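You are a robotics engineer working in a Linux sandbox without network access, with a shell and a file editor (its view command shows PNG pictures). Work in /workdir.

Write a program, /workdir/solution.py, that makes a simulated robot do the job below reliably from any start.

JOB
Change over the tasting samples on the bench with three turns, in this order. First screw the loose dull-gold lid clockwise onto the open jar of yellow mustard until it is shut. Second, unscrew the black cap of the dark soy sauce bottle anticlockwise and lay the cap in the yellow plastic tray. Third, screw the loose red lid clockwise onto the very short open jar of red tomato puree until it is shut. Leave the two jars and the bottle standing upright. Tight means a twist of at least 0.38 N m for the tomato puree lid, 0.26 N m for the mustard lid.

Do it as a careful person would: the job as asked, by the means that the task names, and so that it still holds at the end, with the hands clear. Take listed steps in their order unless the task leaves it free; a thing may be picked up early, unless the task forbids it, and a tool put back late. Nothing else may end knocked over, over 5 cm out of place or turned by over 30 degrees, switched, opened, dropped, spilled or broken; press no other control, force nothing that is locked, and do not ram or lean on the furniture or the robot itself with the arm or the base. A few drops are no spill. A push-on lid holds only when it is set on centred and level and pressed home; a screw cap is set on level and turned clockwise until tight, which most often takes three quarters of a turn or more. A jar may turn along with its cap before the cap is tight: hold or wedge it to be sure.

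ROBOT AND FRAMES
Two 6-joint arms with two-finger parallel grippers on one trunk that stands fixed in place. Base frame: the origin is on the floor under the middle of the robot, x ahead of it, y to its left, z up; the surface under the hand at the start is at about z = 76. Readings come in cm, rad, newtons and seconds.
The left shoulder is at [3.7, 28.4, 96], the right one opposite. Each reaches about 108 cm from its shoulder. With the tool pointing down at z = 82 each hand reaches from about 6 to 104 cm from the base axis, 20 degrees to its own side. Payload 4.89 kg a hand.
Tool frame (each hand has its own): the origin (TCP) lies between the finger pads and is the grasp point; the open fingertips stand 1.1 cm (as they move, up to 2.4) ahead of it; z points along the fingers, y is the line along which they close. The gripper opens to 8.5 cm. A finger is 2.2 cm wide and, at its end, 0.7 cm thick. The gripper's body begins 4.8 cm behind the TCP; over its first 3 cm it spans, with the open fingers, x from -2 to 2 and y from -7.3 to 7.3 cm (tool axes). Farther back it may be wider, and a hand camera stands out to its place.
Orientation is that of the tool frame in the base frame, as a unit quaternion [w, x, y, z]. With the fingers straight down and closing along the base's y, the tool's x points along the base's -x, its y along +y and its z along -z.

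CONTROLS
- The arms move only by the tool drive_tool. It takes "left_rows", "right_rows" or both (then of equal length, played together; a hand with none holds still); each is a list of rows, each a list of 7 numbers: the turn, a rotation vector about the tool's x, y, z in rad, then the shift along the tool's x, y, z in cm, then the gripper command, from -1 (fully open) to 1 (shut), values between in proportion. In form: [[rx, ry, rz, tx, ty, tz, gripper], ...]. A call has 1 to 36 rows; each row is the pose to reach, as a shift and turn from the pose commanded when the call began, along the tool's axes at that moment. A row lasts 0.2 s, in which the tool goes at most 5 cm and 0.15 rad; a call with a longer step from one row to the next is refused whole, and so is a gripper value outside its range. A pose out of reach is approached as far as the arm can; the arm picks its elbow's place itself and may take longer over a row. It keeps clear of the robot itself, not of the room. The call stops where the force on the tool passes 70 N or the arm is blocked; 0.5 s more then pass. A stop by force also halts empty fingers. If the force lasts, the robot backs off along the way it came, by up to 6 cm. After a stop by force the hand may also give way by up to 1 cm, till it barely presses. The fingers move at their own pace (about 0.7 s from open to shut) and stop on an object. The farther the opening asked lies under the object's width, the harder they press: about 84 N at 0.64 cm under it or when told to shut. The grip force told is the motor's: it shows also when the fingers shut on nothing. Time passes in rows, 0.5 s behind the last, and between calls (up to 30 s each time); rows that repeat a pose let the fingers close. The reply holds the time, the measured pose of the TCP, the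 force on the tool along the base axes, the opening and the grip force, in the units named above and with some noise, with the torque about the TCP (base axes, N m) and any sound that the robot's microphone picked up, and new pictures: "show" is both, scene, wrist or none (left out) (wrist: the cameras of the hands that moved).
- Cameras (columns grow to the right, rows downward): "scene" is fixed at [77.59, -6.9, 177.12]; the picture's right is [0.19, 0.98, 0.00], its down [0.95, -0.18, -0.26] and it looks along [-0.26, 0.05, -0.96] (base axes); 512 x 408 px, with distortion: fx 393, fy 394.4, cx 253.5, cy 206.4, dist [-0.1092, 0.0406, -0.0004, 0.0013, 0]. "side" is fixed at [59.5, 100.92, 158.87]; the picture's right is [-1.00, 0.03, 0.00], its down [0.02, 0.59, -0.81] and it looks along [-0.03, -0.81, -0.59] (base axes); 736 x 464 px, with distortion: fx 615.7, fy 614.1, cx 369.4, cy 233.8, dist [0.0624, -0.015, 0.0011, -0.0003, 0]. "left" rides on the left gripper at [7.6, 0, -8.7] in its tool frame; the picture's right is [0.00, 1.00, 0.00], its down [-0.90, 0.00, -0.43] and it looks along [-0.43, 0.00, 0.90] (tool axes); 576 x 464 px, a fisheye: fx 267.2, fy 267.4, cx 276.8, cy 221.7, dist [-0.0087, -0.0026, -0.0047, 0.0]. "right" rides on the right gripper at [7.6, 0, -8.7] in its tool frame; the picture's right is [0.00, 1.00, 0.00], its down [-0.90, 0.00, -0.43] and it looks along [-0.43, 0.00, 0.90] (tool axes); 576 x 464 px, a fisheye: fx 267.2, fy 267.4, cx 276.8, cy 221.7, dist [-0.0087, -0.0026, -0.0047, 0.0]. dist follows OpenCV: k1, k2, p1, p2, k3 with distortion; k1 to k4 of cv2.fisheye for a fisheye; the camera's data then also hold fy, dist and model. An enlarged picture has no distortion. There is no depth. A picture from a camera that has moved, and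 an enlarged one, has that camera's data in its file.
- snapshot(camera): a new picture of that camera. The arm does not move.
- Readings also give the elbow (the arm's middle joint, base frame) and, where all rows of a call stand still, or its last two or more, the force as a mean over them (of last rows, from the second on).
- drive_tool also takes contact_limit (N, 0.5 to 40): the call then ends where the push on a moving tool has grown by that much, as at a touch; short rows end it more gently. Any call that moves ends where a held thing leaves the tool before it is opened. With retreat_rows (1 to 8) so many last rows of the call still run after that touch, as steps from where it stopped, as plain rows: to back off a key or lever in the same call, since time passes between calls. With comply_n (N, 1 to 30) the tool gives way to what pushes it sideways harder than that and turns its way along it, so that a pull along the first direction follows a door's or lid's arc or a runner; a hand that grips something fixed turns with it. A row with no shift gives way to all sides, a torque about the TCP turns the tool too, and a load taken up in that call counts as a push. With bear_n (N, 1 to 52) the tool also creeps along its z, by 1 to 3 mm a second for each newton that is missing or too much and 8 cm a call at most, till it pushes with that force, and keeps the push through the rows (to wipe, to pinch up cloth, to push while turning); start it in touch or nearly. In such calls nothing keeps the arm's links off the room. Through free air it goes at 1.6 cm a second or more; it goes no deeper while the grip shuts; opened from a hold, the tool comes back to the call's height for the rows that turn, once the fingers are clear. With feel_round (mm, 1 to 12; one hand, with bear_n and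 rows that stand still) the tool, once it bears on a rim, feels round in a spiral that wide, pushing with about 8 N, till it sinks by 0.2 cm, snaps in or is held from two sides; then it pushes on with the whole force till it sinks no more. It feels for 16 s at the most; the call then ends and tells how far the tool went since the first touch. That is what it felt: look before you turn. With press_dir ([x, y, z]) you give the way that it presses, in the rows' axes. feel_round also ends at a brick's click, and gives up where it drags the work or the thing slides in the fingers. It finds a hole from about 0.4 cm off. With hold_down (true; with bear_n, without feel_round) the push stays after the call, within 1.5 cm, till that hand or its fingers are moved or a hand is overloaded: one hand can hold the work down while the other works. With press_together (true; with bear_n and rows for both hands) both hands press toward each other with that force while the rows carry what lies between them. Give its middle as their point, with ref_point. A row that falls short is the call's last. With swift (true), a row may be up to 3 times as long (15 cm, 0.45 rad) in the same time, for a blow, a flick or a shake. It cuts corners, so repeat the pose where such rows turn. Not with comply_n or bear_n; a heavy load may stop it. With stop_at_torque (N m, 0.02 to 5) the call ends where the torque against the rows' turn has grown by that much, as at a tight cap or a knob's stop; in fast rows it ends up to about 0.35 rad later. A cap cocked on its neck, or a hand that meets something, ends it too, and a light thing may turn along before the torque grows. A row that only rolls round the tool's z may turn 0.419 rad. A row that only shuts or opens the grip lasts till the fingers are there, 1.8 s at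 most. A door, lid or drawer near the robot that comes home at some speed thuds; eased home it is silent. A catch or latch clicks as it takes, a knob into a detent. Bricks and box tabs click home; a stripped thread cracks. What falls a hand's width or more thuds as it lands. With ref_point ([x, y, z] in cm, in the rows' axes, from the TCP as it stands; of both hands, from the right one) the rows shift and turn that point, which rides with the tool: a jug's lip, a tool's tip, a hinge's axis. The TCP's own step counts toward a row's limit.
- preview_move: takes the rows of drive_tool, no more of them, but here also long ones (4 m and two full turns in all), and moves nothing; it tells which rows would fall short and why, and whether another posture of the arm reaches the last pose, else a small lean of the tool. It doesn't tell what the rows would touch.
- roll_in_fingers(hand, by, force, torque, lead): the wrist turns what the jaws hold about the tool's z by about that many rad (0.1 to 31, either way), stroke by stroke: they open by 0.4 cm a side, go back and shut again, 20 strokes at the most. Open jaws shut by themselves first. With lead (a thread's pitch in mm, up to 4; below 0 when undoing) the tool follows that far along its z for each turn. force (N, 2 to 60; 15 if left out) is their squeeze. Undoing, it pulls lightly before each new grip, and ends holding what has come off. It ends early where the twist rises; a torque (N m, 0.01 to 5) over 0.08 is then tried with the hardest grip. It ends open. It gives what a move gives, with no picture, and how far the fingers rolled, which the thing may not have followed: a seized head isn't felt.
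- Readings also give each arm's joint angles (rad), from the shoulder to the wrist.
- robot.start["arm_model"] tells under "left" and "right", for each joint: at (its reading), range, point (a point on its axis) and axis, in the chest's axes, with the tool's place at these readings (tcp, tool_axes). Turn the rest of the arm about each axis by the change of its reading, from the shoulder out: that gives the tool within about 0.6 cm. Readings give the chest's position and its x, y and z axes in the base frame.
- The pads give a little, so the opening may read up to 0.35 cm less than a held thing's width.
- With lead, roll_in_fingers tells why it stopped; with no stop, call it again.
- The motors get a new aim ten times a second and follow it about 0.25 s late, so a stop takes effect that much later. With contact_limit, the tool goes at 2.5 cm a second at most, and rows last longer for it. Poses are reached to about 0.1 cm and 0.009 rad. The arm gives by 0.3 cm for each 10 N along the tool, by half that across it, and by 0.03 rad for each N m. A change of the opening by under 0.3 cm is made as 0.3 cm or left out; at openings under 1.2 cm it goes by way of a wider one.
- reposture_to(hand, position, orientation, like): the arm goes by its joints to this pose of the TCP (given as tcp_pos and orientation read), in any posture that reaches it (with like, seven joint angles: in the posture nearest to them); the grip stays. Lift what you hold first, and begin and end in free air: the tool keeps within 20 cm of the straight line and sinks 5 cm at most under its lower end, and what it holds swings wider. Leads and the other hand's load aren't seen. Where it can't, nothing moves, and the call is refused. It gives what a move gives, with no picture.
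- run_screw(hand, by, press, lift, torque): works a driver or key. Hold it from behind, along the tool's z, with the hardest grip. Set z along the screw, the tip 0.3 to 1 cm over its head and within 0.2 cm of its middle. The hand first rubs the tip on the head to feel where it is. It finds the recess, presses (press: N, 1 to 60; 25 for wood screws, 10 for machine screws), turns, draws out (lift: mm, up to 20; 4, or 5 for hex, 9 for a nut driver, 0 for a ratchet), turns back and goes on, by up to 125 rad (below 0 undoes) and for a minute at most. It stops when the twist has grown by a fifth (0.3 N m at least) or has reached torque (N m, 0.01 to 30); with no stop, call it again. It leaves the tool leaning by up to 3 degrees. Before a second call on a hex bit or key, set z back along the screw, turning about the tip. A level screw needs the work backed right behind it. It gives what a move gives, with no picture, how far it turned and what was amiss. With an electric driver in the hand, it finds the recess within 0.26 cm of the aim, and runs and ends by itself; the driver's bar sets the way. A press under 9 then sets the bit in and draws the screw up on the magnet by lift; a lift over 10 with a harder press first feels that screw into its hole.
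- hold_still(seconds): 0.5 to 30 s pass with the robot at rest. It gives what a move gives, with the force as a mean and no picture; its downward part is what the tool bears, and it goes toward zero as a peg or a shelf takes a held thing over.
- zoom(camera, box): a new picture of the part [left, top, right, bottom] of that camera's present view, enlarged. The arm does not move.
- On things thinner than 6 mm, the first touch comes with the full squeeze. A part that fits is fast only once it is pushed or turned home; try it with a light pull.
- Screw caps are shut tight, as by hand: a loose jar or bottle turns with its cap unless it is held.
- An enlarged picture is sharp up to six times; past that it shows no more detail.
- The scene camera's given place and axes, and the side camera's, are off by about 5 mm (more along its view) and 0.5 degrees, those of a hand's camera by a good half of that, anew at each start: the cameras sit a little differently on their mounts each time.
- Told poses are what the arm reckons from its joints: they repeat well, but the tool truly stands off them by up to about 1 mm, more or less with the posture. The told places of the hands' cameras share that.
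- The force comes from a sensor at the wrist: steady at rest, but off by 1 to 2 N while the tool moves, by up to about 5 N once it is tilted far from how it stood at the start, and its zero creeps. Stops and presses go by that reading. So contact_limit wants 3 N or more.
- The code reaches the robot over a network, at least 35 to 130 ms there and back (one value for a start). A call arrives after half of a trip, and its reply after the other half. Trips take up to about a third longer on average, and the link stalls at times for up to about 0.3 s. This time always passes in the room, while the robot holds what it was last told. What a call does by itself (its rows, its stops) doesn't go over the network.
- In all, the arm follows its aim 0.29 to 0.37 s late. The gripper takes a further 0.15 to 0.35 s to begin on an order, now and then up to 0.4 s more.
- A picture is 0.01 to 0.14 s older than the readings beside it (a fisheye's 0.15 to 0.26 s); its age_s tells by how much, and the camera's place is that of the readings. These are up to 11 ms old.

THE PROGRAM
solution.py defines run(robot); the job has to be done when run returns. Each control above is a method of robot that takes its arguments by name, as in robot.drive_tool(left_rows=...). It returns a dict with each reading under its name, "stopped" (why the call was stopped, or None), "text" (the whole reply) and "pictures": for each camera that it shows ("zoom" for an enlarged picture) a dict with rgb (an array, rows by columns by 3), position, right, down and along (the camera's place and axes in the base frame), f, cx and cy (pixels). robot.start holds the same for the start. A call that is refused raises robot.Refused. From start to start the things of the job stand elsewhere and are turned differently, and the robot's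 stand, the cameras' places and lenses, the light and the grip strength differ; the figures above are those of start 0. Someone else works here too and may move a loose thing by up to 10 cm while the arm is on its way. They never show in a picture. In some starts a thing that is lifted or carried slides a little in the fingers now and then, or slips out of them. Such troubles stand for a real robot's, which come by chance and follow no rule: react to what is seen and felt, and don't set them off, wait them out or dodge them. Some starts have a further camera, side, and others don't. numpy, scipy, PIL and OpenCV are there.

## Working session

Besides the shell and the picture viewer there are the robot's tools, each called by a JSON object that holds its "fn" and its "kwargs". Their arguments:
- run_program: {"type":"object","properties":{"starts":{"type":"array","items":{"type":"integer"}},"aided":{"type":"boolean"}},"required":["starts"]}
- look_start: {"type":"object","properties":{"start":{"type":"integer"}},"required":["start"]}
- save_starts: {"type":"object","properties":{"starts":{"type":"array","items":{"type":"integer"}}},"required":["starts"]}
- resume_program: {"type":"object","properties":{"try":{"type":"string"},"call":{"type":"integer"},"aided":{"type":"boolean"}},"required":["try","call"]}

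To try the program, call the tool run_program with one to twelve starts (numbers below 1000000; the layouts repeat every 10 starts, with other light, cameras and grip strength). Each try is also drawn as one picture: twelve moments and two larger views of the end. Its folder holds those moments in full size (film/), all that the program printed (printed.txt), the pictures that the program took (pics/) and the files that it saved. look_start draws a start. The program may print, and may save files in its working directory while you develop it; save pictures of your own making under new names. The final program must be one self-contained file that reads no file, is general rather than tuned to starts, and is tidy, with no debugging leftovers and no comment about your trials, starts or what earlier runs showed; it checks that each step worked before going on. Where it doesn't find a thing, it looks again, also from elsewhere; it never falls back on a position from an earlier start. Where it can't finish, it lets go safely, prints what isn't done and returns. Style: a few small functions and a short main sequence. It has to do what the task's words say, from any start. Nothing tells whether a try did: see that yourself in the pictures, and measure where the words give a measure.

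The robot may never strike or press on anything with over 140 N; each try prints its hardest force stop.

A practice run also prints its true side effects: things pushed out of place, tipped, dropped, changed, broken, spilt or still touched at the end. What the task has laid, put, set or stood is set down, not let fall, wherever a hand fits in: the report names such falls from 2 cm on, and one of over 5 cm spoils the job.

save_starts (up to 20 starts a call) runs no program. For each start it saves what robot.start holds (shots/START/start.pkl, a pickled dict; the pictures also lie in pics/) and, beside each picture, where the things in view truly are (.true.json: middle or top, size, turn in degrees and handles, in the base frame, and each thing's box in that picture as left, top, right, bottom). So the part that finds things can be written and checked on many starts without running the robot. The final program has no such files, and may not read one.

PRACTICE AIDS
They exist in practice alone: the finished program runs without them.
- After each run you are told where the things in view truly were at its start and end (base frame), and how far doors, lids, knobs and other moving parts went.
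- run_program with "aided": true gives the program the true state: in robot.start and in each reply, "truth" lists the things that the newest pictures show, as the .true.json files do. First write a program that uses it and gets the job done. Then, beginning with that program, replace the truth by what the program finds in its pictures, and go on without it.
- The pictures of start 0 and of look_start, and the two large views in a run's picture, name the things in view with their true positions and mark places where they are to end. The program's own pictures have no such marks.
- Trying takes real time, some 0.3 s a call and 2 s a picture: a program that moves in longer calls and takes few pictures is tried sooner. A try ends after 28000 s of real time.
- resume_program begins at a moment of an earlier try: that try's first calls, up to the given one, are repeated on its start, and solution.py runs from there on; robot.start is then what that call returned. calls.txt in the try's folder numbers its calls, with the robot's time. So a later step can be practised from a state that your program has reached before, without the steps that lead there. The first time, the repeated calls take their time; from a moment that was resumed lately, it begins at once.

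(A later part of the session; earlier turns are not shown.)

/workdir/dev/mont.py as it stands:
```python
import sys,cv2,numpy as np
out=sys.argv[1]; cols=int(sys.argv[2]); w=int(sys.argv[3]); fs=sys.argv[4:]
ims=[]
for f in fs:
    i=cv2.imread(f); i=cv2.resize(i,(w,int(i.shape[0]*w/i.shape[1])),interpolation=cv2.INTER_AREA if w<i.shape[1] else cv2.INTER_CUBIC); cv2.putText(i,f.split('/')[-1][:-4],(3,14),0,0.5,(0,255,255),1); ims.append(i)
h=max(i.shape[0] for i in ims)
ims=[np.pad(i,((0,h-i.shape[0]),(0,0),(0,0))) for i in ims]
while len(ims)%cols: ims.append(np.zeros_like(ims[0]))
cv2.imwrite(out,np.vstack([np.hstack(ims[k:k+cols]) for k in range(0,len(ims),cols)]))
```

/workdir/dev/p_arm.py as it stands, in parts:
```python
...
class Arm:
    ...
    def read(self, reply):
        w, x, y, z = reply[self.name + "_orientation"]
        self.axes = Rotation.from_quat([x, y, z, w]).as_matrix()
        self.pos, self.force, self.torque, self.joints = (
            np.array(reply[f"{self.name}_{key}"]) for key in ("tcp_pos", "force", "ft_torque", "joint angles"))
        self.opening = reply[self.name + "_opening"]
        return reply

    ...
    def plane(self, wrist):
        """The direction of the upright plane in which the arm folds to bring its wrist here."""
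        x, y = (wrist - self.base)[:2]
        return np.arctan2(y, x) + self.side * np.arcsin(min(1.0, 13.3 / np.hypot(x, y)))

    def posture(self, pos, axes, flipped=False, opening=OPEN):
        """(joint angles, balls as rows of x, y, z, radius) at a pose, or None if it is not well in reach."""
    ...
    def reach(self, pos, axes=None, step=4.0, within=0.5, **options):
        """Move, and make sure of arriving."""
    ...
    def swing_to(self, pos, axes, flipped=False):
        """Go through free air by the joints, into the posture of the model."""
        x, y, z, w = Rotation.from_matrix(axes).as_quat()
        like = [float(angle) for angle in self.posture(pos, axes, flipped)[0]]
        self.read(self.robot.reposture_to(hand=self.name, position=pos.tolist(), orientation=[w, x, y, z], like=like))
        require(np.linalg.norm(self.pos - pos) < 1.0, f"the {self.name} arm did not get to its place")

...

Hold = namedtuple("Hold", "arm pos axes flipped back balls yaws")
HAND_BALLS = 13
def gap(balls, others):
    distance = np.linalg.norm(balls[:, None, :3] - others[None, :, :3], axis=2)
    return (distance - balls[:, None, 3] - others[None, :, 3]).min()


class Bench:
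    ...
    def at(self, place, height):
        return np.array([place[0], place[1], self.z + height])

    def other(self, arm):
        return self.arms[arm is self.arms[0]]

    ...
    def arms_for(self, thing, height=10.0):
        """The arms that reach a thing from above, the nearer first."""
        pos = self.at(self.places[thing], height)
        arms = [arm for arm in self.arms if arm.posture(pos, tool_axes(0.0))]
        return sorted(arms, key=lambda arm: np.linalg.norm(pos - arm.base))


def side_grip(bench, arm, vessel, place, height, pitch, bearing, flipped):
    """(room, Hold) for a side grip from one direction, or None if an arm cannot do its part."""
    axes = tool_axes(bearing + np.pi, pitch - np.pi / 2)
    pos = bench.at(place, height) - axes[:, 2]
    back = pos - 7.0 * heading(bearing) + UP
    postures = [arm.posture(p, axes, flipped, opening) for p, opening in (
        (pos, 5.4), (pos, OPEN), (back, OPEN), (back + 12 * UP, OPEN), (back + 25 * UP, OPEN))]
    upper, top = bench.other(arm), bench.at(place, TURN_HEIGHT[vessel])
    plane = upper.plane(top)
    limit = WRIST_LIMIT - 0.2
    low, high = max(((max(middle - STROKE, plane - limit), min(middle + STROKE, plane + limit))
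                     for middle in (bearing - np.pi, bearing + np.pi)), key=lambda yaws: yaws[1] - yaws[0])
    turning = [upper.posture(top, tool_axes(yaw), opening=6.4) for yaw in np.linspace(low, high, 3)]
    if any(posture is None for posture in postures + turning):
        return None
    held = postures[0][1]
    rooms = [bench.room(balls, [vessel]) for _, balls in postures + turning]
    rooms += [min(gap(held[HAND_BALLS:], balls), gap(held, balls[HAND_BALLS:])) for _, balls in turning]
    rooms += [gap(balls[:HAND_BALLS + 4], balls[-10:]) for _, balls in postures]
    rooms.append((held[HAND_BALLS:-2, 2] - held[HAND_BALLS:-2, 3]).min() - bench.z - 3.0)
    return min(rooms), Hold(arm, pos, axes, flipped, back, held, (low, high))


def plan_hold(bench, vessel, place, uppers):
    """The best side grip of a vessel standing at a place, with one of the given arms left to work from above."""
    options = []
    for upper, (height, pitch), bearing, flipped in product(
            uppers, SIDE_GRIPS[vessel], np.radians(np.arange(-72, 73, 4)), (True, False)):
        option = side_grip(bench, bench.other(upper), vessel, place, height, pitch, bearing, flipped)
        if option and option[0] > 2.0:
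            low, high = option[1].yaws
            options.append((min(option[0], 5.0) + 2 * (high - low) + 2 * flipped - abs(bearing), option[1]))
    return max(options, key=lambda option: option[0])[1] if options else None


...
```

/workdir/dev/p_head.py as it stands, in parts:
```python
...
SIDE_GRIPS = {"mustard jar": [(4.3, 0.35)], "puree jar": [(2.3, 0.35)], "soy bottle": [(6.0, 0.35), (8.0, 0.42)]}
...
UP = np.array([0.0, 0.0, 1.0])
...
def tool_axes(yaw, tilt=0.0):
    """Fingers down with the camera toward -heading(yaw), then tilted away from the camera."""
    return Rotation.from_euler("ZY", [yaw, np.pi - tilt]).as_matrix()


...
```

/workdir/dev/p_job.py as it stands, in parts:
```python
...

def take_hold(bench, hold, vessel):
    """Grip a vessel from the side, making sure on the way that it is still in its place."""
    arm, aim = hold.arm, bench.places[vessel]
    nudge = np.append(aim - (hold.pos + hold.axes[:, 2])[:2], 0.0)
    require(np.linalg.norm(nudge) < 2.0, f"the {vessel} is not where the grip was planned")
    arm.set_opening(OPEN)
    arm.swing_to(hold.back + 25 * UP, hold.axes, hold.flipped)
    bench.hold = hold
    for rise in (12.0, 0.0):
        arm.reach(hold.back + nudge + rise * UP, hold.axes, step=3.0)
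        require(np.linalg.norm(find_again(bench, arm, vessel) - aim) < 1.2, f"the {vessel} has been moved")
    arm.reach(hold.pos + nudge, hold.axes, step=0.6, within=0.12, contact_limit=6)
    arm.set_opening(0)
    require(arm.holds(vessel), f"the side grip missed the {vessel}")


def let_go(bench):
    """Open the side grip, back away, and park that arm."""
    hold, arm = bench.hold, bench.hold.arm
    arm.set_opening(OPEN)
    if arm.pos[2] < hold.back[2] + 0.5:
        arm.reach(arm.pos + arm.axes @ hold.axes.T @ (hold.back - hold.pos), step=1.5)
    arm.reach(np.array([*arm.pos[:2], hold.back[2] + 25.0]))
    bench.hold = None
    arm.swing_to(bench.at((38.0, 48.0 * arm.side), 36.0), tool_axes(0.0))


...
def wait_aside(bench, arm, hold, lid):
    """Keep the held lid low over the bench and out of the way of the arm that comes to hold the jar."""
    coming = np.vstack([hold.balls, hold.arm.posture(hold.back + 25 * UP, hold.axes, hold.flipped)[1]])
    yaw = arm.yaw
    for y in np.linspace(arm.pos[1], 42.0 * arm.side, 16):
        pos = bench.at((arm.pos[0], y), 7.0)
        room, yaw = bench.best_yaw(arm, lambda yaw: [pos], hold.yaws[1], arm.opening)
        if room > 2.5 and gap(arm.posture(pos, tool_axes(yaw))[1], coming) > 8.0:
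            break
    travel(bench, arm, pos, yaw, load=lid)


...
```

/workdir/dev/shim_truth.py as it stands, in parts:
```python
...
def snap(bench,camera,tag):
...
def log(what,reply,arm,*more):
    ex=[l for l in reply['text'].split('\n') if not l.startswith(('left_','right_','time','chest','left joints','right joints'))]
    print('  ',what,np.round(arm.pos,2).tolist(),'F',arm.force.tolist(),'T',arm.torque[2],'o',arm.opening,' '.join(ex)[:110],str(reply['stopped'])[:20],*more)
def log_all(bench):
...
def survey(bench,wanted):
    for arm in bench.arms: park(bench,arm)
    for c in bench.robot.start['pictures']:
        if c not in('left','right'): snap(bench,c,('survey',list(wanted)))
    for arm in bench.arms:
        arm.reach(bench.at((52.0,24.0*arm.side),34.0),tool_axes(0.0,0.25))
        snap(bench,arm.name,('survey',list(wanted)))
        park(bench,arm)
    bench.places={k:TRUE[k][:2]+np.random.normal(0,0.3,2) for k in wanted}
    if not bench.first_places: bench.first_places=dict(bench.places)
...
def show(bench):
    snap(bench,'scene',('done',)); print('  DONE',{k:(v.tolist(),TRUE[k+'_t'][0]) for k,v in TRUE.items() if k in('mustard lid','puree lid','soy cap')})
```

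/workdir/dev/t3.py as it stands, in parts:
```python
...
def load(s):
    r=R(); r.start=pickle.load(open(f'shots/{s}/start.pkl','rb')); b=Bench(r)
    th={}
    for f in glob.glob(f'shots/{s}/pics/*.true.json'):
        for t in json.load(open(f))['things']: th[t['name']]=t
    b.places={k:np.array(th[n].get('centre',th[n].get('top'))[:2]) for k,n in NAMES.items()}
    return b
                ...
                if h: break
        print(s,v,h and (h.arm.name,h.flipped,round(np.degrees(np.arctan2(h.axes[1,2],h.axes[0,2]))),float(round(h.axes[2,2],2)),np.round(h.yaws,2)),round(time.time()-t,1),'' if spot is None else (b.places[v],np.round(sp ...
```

{"fn": "run_program", "kwargs": {"starts": [1], "aided": true}}

```text
start 1: the program ran to its end; ended at 263 s after 70 calls; force stops 0; side effects: none; picture: runs/013_start1/film.png
truly, at the start (base frame, cm): mustard jar middle [49.5, 10.1, 80.1], turned -136.0 degrees; soy sauce bottle middle [61.5, 14.0, 84.4], turned -64.0 degrees; tester tray top [75.9, 23.7, 76.4], turned 140.0 degrees; tomato puree jar middle [57.4, -15.0, 78.7], turned 15.0 degrees; soy sauce cap middle [61.5, 14.0, 91.8], turned -64.0 degrees; mustard lid middle [55.0, 25.0, 76.6], turned -90.0 degrees; tomato puree lid middle [55.0, -29.0, 76.6], turned -90.0 degrees; tray for opened packs middle [75.9, 23.7, 77.7], turned 140.0 degrees; tasting dish middle [77.0, -20.0, 77.5], turned -90.0 degrees; mint dip lid middle [78.7, 54.2, 85.8], turned -58.0 degrees; tasting dish middle [77.0, -30.0, 77.5], turned -90.0 degrees; red chilli sauce cap middle [88.5, 54.5, 95.2], turned -84.0 degrees; mint dip jar middle [78.7, 54.2, 81.4], turned -58.0 degrees
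truly, at the end (base frame, cm): mustard jar middle [49.5, 10.1, 80.1], turned -136.0 degrees; soy sauce bottle middle [61.5, 14.0, 84.4], turned -64.0 degrees; tester tray top [75.9, 23.7, 76.4], turned 140.0 degrees; tomato puree jar middle [57.4, -15.0, 78.7], turned 15.0 degrees; tomato puree lid middle [55.0, -29.0, 76.6], turned -90.0 degrees
left True (48, 45) [(-60, '-'), (-40, '-'), (-20, 'ok'), (0, 'ok'), (20, 'ok'), (40, 'ok')]
left True (56, 36) [(-60, '-'), (-40, 'ok'), (-20, 'ok'), (0, 'ok'), (20, 'ok'), (40, 'ok')]
left False (48, 45) [(-60, 'ok'), (-40, 'ok'), (-20, '-'), (0, '-'), (20, '-'), (40, 'ok')]
left False (56, 36) [(-60, 'ok'), (-40, 'ok'), (-20, 'ok'), (0, '-'), (20, 'ok'), (40, 'ok')]
right True (48, 45) [(-60, '-'), (-40, '-'), (-20, 'ok'), (0, 'ok'), (20, 'ok'), (40, 'ok')]
right True (56, 36) [(-60, '-'), (-40, 'ok'), (-20, 'ok'), (0, 'ok'), (20, 'ok'), (40, 'ok')]
right False (48, 45) [(-60, 'ok'), (-40, 'ok'), (-20, '-'), (0, '-'), (20, '-'), (40, 'ok')]
right False (56, 36) [(-60, 'ok'), (-40, 'ok'), (-20, 'ok'), (0, '-'), (20, 'ok'), (40, 'ok')]
```

```bash
cd /workdir && mkdir -p tmp && cat > dev/dump.py <<'EOF'
import sys,pickle,cv2,numpy as np
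def items(run):
    D=pickle.load(open(f'runs/{run}/data.pkl','rb'))
    for d in D:
        d['pic']['rgb']=cv2.imdecode(d['pic']['rgb'],1)
    return D
if __name__=='__main__':
    run=sys.argv[1]
    for i,d in enumerate(items(run)):
        print(i,d['camera'],d['tag'][:2] if d['tag'][0]!='survey' else 'survey',end='; ')
        cv2.imwrite(f'tmp/{run}_{i:02d}.png',d['pic']['rgb'][...,::-1])
EOF
for r in 011_start0 012_start1 012_start8 012_start9; do python3 dev/dump.py $r; echo; done; python3 dev/mont.py tmp/m.png 3 576 tmp/011_start0_02.png tmp/011_start0_03.png tmp/012_start1_02.png tmp/012_start1_03.png tmp/012_start8_02.png tmp/012_start8_03.png
```

```text
0 scene survey; 1 side survey; 2 left survey; 3 right survey; 4 right ('pin', 'mustard jar'); 5 right ('pin', 'mustard jar'); 6 right ('pin', 'mustard lid'); 7 right ('hand', 'mustard lid'); 8 left ('again', 'mustard jar'); 9 left ('again', 'mustard jar'); 10 right ('hand', 'mustard lid'); 11 scene survey; 12 side survey; 13 left survey; 14 right survey; 15 right ('again', 'soy bottle'); 16 right ('again', 'soy bottle'); 17 left ('pin', 'soy bottle'); 18 left ('pin', 'soy bottle'); 19 scene ('setback',); 20 scene survey; 21 side survey; 22 left survey; 23 right survey; 24 right ('again', 'soy bottle'); 25 right ('again', 'soy bottle'); 26 left ('pin', 'soy bottle'); 27 left ('hand', 'soy cap'); 28 left ('hand', 'soy cap'); 29 scene survey; 30 side survey; 31 left survey; 32 right survey; 33 left ('pin', 'puree jar'); 34 left ('pin', 'puree lid'); 35 left ('hand', 'puree lid'); 36 right ('again', 'puree jar'); 37 right ('again', 'puree jar'); 38 left ('hand', 'puree lid'); 
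0 scene survey; 1 side survey; 2 left survey; 3 right survey; 4 left ('pin', 'mustard jar'); 5 left ('pin', 'mustard jar'); 6 left ('pin', 'mustard lid'); 7 left ('hand', 'mustard lid'); 8 right ('again', 'mustard jar'); 9 right ('again', 'mustard jar'); 10 left ('hand', 'mustard lid'); 11 scene ('done',); 12 scene survey; 13 side survey; 14 left survey; 15 right survey; 16 left ('pin', 'soy bottle'); 17 scene ('setback',); 18 scene survey; 19 side survey; 20 left survey; 21 right survey; 22 scene ('setback',); 23 scene survey; 24 side survey; 25 left survey; 26 right survey; 27 scene ('setback',); 28 scene survey; 29 side survey; 30 left survey; 31 right survey; 32 left ('pin', 'puree jar'); 33 left ('pin', 'puree lid'); 34 left ('hand', 'puree lid'); 35 right ('again', 'puree jar'); 36 right ('again', 'puree jar'); 37 left ('hand', 'puree lid'); 38 scene ('done',); 
0 scene survey; 1 side survey; 2 left survey; 3 right survey; 4 left ('pin', 'mustard jar'); 5 left ('pin', 'mustard jar'); 6 left ('pin', 'mustard jar'); 7 left ('pin', 'mustard lid'); 8 left ('hand', 'mustard lid'); 9 right ('again', 'mustard jar'); 10 right ('again', 'mustard jar'); 11 left ('hand', 'mustard lid'); 12 scene ('done',); 13 scene survey; 14 side survey; 15 left survey; 16 right survey; 17 right ('again', 'soy bottle'); 18 right ('again', 'soy bottle'); 19 left ('pin', 'soy bottle'); 20 left ('hand', 'soy cap'); 21 left ('hand', 'soy cap'); 22 scene ('done',); 23 scene survey; 24 side survey; 25 left survey; 26 right survey; 27 right ('pin', 'puree jar'); 28 right ('pin', 'puree jar'); 29 right ('pin', 'puree lid'); 30 right ('hand', 'puree lid'); 31 scene ('setback',); 
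0 scene survey; 1 side survey; 2 left survey; 3 right survey; 4 left ('pin', 'mustard jar'); 5 left ('pin', 'mustard jar'); 6 left ('pin', 'mustard lid'); 7 left ('hand', 'mustard lid'); 8 right ('again', 'mustard jar'); 9 right ('again', 'mustard jar'); 10 left ('hand', 'mustard lid'); 11 scene ('done',); 12 scene survey; 13 side survey; 14 left survey; 15 right survey; 16 right ('again', 'soy bottle'); 17 right ('again', 'soy bottle'); 18 left ('pin', 'soy bottle'); 19 left ('hand', 'soy cap'); 20 left ('hand', 'soy cap'); 21 scene ('done',); 22 scene survey; 23 side survey; 24 left survey; 25 right survey; 26 right ('pin', 'puree jar'); 27 right ('pin', 'puree jar'); 28 right ('pin', 'puree jar'); 29 right ('pin', 'puree lid'); 30 right ('hand', 'puree lid'); 31 left ('again', 'puree jar'); 32 left ('again', 'puree jar'); 33 right ('hand', 'puree lid'); 34 scene ('done',); 
```

View /workdir/tmp/m.png

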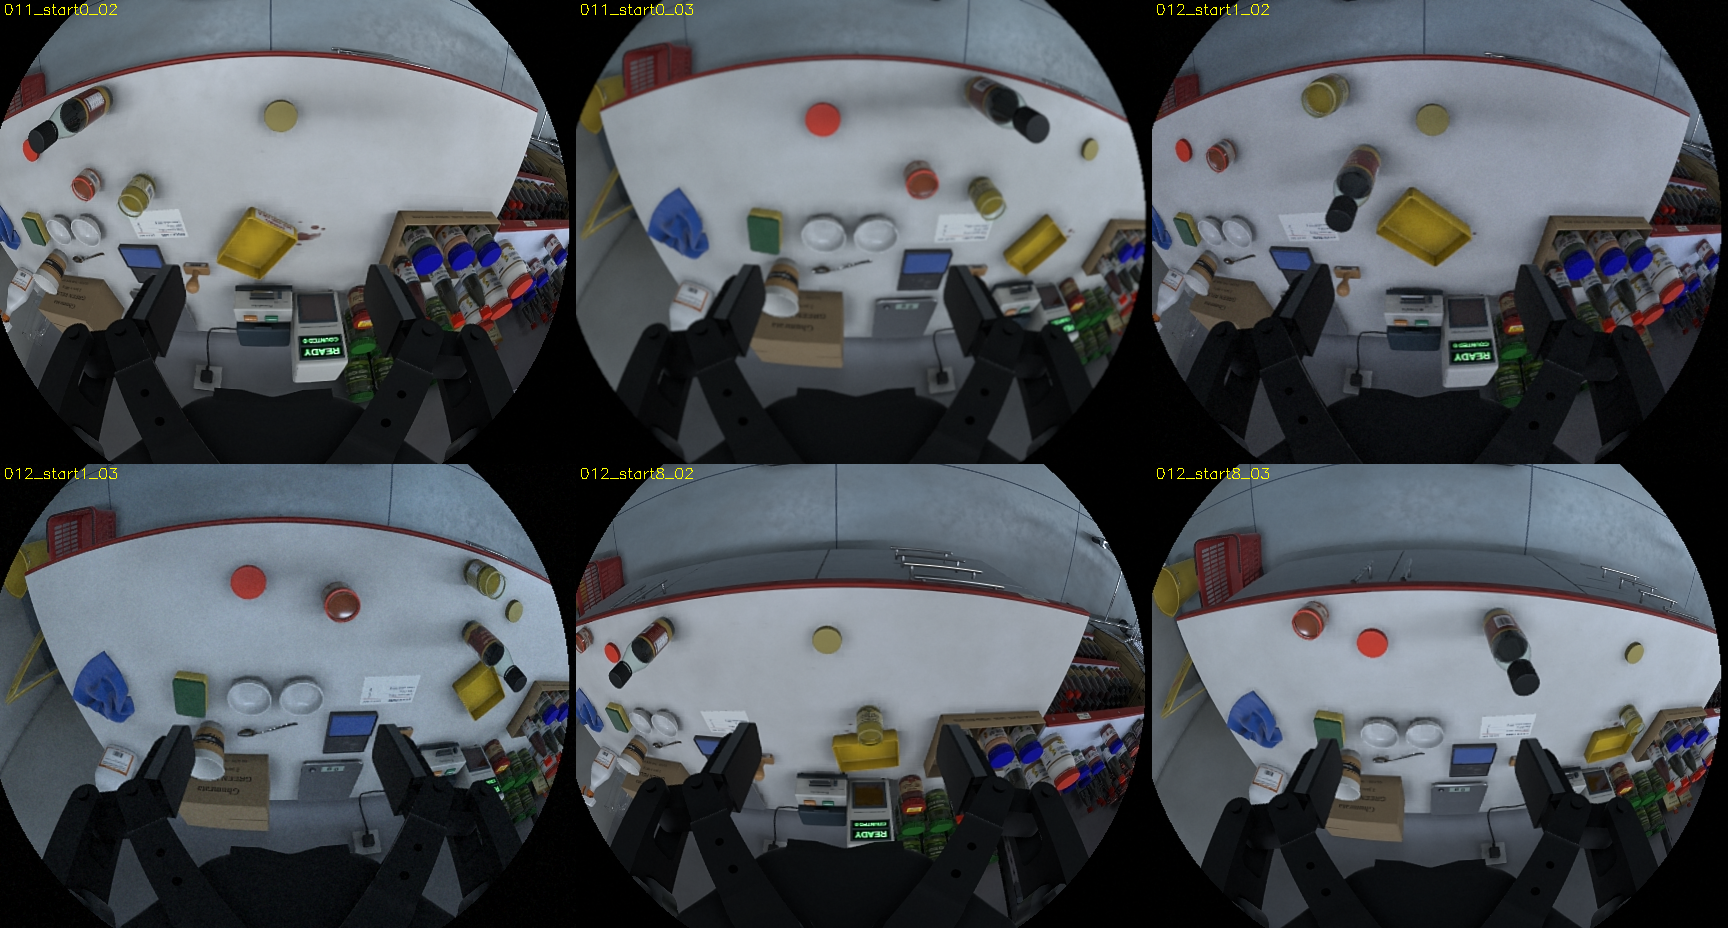

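```bash
cd /workdir && python3 - <<'EOF'
import re
p='dev/p_job.py'; s=open(p).read()
s=s.replace('''    arm.swing_to(hold.back + 25 * UP, hold.axes, hold.flipped)
    bench.hold = hold
''','''    arm.swing_to(*ready_pose(bench, hold), hold.flipped)
    bench.hold = hold
    arm.reach(hold.back + 25 * UP, hold.axes)
''')
s=s.replace('''    arm.reach(np.array([*arm.pos[:2], hold.back[2] + 25.0]))
    bench.hold = None
''','''    arm.reach(np.array([*arm.pos[:2], hold.back[2] + 25.0]))
    arm.reach(*ready_pose(bench, hold))
    bench.hold = None
''')
s=s.replace('''def take_hold(''','''def ready_pose(bench, hold):
    """The pose of a side grip, swung round the shoulder to the arm's own side and drawn in and up."""
    arm = hold.arm
    wrist = bench.at((36.0, 34.0 * arm.side), 38.0)
    swing = arm.plane(wrist) - arm.plane(hold.pos - 24.2 * hold.axes[:, 2])
    axes = Rotation.from_rotvec(swing * UP).as_matrix() @ hold.axes
    return wrist + 24.2 * axes[:, 2], axes


def take_hold(''')
s=s.replace("np.linspace(arm.pos[1], 42.0 * arm.side, 16)","np.linspace(arm.pos[1], 58.0 * arm.side, 16)")
open(p,'w').write(s)
p='dev/shim_truth.py'; s=open(p).read()
s=s.replace('''    for c in bench.robot.start['pictures']:
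        if c not in('left','right'): snap(bench,c,('survey',list(wanted)))
    for arm in bench.arms:
        arm.reach(bench.at((52.0,24.0*arm.side),34.0),tool_axes(0.0,0.25))
        snap(bench,arm.name,('survey',list(wanted)))
''','''    snap(bench,'scene',('survey',list(wanted)))
    for arm in bench.arms:
        for y in (34.0,11.0):
            arm.reach(bench.at((64.0,y*arm.side),34.0),tool_axes(0.0,0.25),step=4.8)
            snap(bench,arm.name,('survey',list(wanted)))
''')
s=s.replace("    snap(bench,'scene',('done',)); print('  DONE',","    snap(bench,'scene',('done',)); 0 and print('  DONE',")
s=s.replace('''    print('  ',what,np.round(arm.pos,2).tolist(),'F',arm.force.tolist(),'T',arm.torque[2],'o',arm.opening,' '.join(ex)[:110],str(reply['stopped'])[:20],*more)''','''    print('  ',what,'z %.2f'%arm.pos[2],'Fz',arm.force[2],' '.join(ex)[:60] if what=='feel' else '',*['%.2f'%m[2] for m in more])''')
open(p,'w').write(s)
EOF
cat > dev/t4.py <<'EOF'
exec(open('dev/t3.py').read().split("if __name__")[0]); exec(open('dev/p_job.py').read())
from scipy.spatial.transform import Slerp
rng=np.random.default_rng(0)
bad=0;n=0
for s in list(range(10))*4:
    b=load(s)
    if n>=28:
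        for k in b.places: b.places[k]=b.places[k]+rng.uniform(-5,5,2)
    for v,e in (('mustard jar','mustard lid'),('soy bottle','tray'),('puree jar','puree lid')):
        ups=b.arms_for(e,6)
        if 'lid' in e: b.places.pop(e)
        h=plan_hold(b,v,b.places[v],ups)
        if not h: continue
        n+=1
        p0,a0=ready_pose(b,h); p1=h.back+25*UP
        sl=Slerp([0,1],Rotation.from_matrix([a0,h.axes])); J=[]
        park_=b.other(h.arm).posture(b.at((38,-48*h.arm.side),36),tool_axes(0))[1]
        g=[]
        for t in np.linspace(0,1,12):
            P=h.arm.posture(p0+t*(p1-p0),sl(t).as_matrix(),h.flipped); J.append(P[0] if P else [np.nan]*7)
            if P: g.append(min(gap(P[1],park_),gap(P[1][:17],P[1][-10:])))
        J=np.array(J)
        if np.isnan(J).any() or np.abs(J[:,5]).min()<0.4 or np.abs(np.diff(J,axis=0)).max()>0.4 or min(g)<4: print(s,v,h.arm.name,h.flipped,np.round(p0),np.isnan(J[:,0]).sum(),np.nanmin(np.abs(J[:,5])).round(2),round(min(g),1))
print(n)
EOF
python3 dev/t4.py
```

```text
1 soy bottle right False [ 34. -56. 104.] 0 2.65 2.2
9 soy bottle right False [ 33. -56. 106.] 0 2.69 10.4
6 soy bottle right False [ 32. -56. 106.] 0 2.66 8.6
101
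```

```bash
cd /workdir && sed -i 's/np.radians(np.arange(-72, 73, 4)), (True, False)):/np.radians(np.arange(-72, 73, 4)), (True,)):/' dev/p_arm.py && python3 dev/t3.py | grep -E "array\(\[[0-9. -]+\]\), array|None"; python3 - <<'EOF'
exec(open('dev/t3.py').read().split("if __name__")[0])
for s in range(10):
    b=load(s); print(s,{k:v.tolist() for k,v in b.places.items()})
EOF
```

```text
0 {'mustard jar': [66.8, -0.7], 'mustard lid': [55.0, 25.0], 'soy bottle': [49.0, -5.1], 'puree jar': [64.5, -13.2], 'puree lid': [55.0, -29.0], 'tray': [81.4, 20.0]}
1 {'mustard jar': [49.5, 10.1], 'mustard lid': [55.0, 25.0], 'soy bottle': [61.5, 14.0], 'puree jar': [57.4, -15.0], 'puree lid': [55.0, -29.0], 'tray': [75.9, 23.7]}
2 {'mustard jar': [70.1, 22.3], 'mustard lid': [60.0, 25.0], 'soy bottle': [69.9, -6.0], 'puree jar': [59.7, -21.0], 'puree lid': [60.0, -29.0], 'tray': [85.2, 28.4]}
3 {'mustard jar': [64.8, 38.7], 'mustard lid': [60.0, 25.0], 'soy bottle': [55.0, 1.4], 'puree jar': [55.6, -19.9], 'puree lid': [60.0, -29.0], 'tray': [89.0, 22.8]}
4 {'mustard jar': [61.3, 32.0], 'mustard lid': [60.0, 20.0], 'soy bottle': [69.2, 0.4], 'puree jar': [55.0, -19.5], 'puree lid': [60.0, -34.0], 'tray': [82.7, 13.7]}
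5 {'mustard jar': [71.7, 11.5], 'mustard lid': [55.0, 25.0], 'soy bottle': [62.3, 4.1], 'puree jar': [54.2, -14.7], 'puree lid': [55.0, -29.0], 'tray': [72.8, 32.8]}
6 {'mustard jar': [52.9, -2.8], 'mustard lid': [55.0, 25.0], 'soy bottle': [64.8, 2.9], 'puree jar': [64.4, -35.4], 'puree lid': [55.0, -29.0], 'tray': [72.4, 27.1]}
7 {'mustard jar': [88.1, 12.0], 'mustard lid': [65.0, 20.0], 'soy bottle': [57.9, 4.4], 'puree jar': [59.1, -17.5], 'puree lid': [65.0, -34.0], 'tray': [89.3, 28.8]}
8 {'mustard jar': [83.0, 27.9], 'mustard lid': [65.0, 20.0], 'soy bottle': [60.8, -12.8], 'puree jar': [59.2, -43.7], 'puree lid': [65.0, -34.0], 'tray': [94.4, 28.0]}
9 {'mustard jar': [76.6, 4.2], 'mustard lid': [60.0, 20.0], 'soy bottle': [71.9, 14.7], 'puree jar': [60.9, -45.3], 'puree lid': [60.0, -34.0], 'tray': [83.5, 32.9]}
```

```bash
cd /workdir && python3 dev/t3.py | grep -E "^[1689] "
```

```text
1 mustard jar ('right', True, 40, -0.34, array([-3.21, -1.64])) 0.1 
1 soy bottle ('right', True, 72, -0.41, array([-2.68, -1.08])) 0.8 (array([61.5, 14. ]), array([62., 10.]))
1 puree jar ('right', True, 24, -0.34, array([-3.49, -1.92])) 0.1 
6 mustard jar ('left', True, -44, -0.34, array([1.57, 3.17])) 0.1 
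6 soy bottle ('right', True, 72, -0.41, array([-2.68, -1.08])) 0.2 (array([64.8,  2.9]), array([69.,  3.]))
6 puree jar ('left', True, -48, -0.34, array([1.5 , 2.71])) 0.1 
8 mustard jar ('right', True, 36, -0.34, array([-2.88, -1.71])) 0.2 (array([83. , 27.9]), array([75., 25.]))
8 soy bottle ('right', True, 28, -0.34, array([-3.44, -1.85])) 0.1 
8 puree jar ('left', True, -44, -0.34, array([1.57, 2.55])) 0.0 
9 mustard jar ('right', True, 48, -0.34, array([-3.1, -1.5])) 0.1 
9 soy bottle ('right', True, 0, -0.34, array([-3.04, -2.34])) 0.1 
9 puree jar ('left', True, -60, -0.34, array([1.29, 2.88])) 0.1 (array([ 60.9, -45.3]), array([ 64., -26.]))
```

```bash
cd /workdir && python3 - <<'EOF'
p='dev/p_arm.py'; s=open(p).read()
s=s.replace('"arm pos axes flipped back balls yaws"','"arm pos axes back balls yaws"')
s=s.replace("def side_grip(bench, arm, vessel, place, height, pitch, bearing, flipped):","def side_grip(bench, arm, vessel, place, height, pitch, bearing):")
s=s.replace("postures = [arm.posture(p, axes, flipped, opening) for","postures = [arm.posture(p, axes, True, opening) for")
s=s.replace("Hold(arm, pos, axes, flipped, back, held, (low, high))","Hold(arm, pos, axes, back, held, (low, high))")
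s=s.replace('''    for upper, (height, pitch), bearing, flipped in product(
            uppers, SIDE_GRIPS[vessel], np.radians(np.arange(-72, 73, 4)), (True,)):
        option = side_grip(bench, bench.other(upper), vessel, place, height, pitch, bearing, flipped)''','''    for upper, (height, pitch), bearing in product(uppers, SIDE_GRIPS[vessel], np.radians(np.arange(-84, 85, 4))):
        option = side_grip(bench, bench.other(upper), vessel, place, height, pitch, bearing)''')
s=s.replace(" + 2 * flipped - abs(bearing)"," - abs(bearing)")
open(p,'w').write(s)
p='dev/p_job.py'; s=open(p).read()
s=s.replace("hold.flipped","True")
open(p,'w').write(s)
EOF
sed -i 's/h.flipped,round/round/' dev/t3.py; sed -i 's/h.flipped/True/g' dev/t4.py; python3 dev/t3.py | grep -E "^[1689] "; python3 dev/t4.py
cat > dev/t5.py <<'EOF'
exec(open('dev/t3.py').read().split("if __name__")[0])
for s,spot in ((1,(62,10)),(6,(69,3)),(1,None),(6,None)):
    b=load(s); b.places.pop('mustard lid')
    h=plan_hold(b,'soy bottle',np.array(spot,float) if spot else b.places['soy bottle'],b.arms_for('tray',6))
    if h: print(s,np.round(h.balls[13:32]).astype(int).tolist())
EOF
python3 dev/t5.py
```

```text
1 mustard jar ('right', 40, -0.34, array([-3.21, -1.64])) 0.1 
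1 soy bottle ('right', 84, -0.41, array([-2.48, -0.88])) 0.1 
1 puree jar ('right', 24, -0.34, array([-3.49, -1.92])) 0.1 
6 mustard jar ('left', -44, -0.34, array([1.57, 3.17])) 0.1 
6 soy bottle ('right', 76, -0.41, array([-2.62, -1.02])) 0.2 (array([64.8,  2.9]), array([69.,  3.]))
6 puree jar ('left', -48, -0.34, array([1.5 , 2.71])) 0.1 
8 mustard jar ('right', 36, -0.34, array([-2.88, -1.71])) 0.2 (array([83. , 27.9]), array([75., 25.]))
8 soy bottle ('right', 28, -0.34, array([-3.44, -1.85])) 0.1 
8 puree jar ('left', -44, -0.34, array([1.57, 2.55])) 0.0 
9 mustard jar ('right', 48, -0.34, array([-3.1, -1.5])) 0.1 
9 soy bottle ('right', 0, -0.34, array([-3.04, -2.34])) 0.1 
9 puree jar ('left', -60, -0.34, array([1.29, 2.88])) 0.1 (array([ 60.9, -45.3]), array([ 64., -26.]))
99
1 [[60, -13, 94, 4], [63, -12, 97, 4], [65, -11, 99, 4], [68, -10, 102, 4], [67, -11, 101, 4], [68, -14, 101, 4], [69, -18, 101, 4], [70, -22, 101, 4], [71, -25, 101, 4], [71, -24, 101, 4], [67, -25, 103, 4], [64, -26, 105, 4], [60, -27, 108, 4], [56, -28, 110, 4], [53, -29, 112, 4], [49, -30, 115, 4], [46, -31, 117, 4], [42, -32, 119, 4], [39, -33, 122, 4]]
6 [[63, -19, 94, 4], [66, -19, 97, 4], [69, -18, 100, 4], [72, -18, 102, 4], [71, -18, 101, 4], [71, -22, 101, 4], [72, -26, 101, 4], [73, -29, 101, 4], [73, -33, 101, 4], [73, -31, 101, 4], [69, -32, 103, 4], [66, -32, 105, 4], [62, -33, 108, 4], [58, -34, 110, 4], [55, -34, 112, 4], [51, -35, 114, 4], [47, -35, 117, 4], [44, -36, 119, 4], [40, -37, 121, 4]]
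1 [[59, -9, 94, 4], [62, -8, 97, 4], [64, -7, 100, 4], [67, -6, 103, 4], [66, -6, 101, 4], [67, -10, 101, 4], [68, -14, 101, 4], [70, -17, 101, 4], [71, -21, 101, 4], [70, -19, 101, 4], [67, -20, 103, 4], [63, -22, 106, 4], [60, -23, 108, 4], [56, -24, 110, 4], [53, -25, 112, 4], [49, -27, 114, 4], [46, -28, 117, 4], [42, -29, 119, 4], [38, -30, 121, 4]]
```

```bash
cd /workdir && cat dev/p_head.py dev/p_arm.py dev/shim_truth.py dev/p_job.py > solution.py
```

```text
(no output)
```

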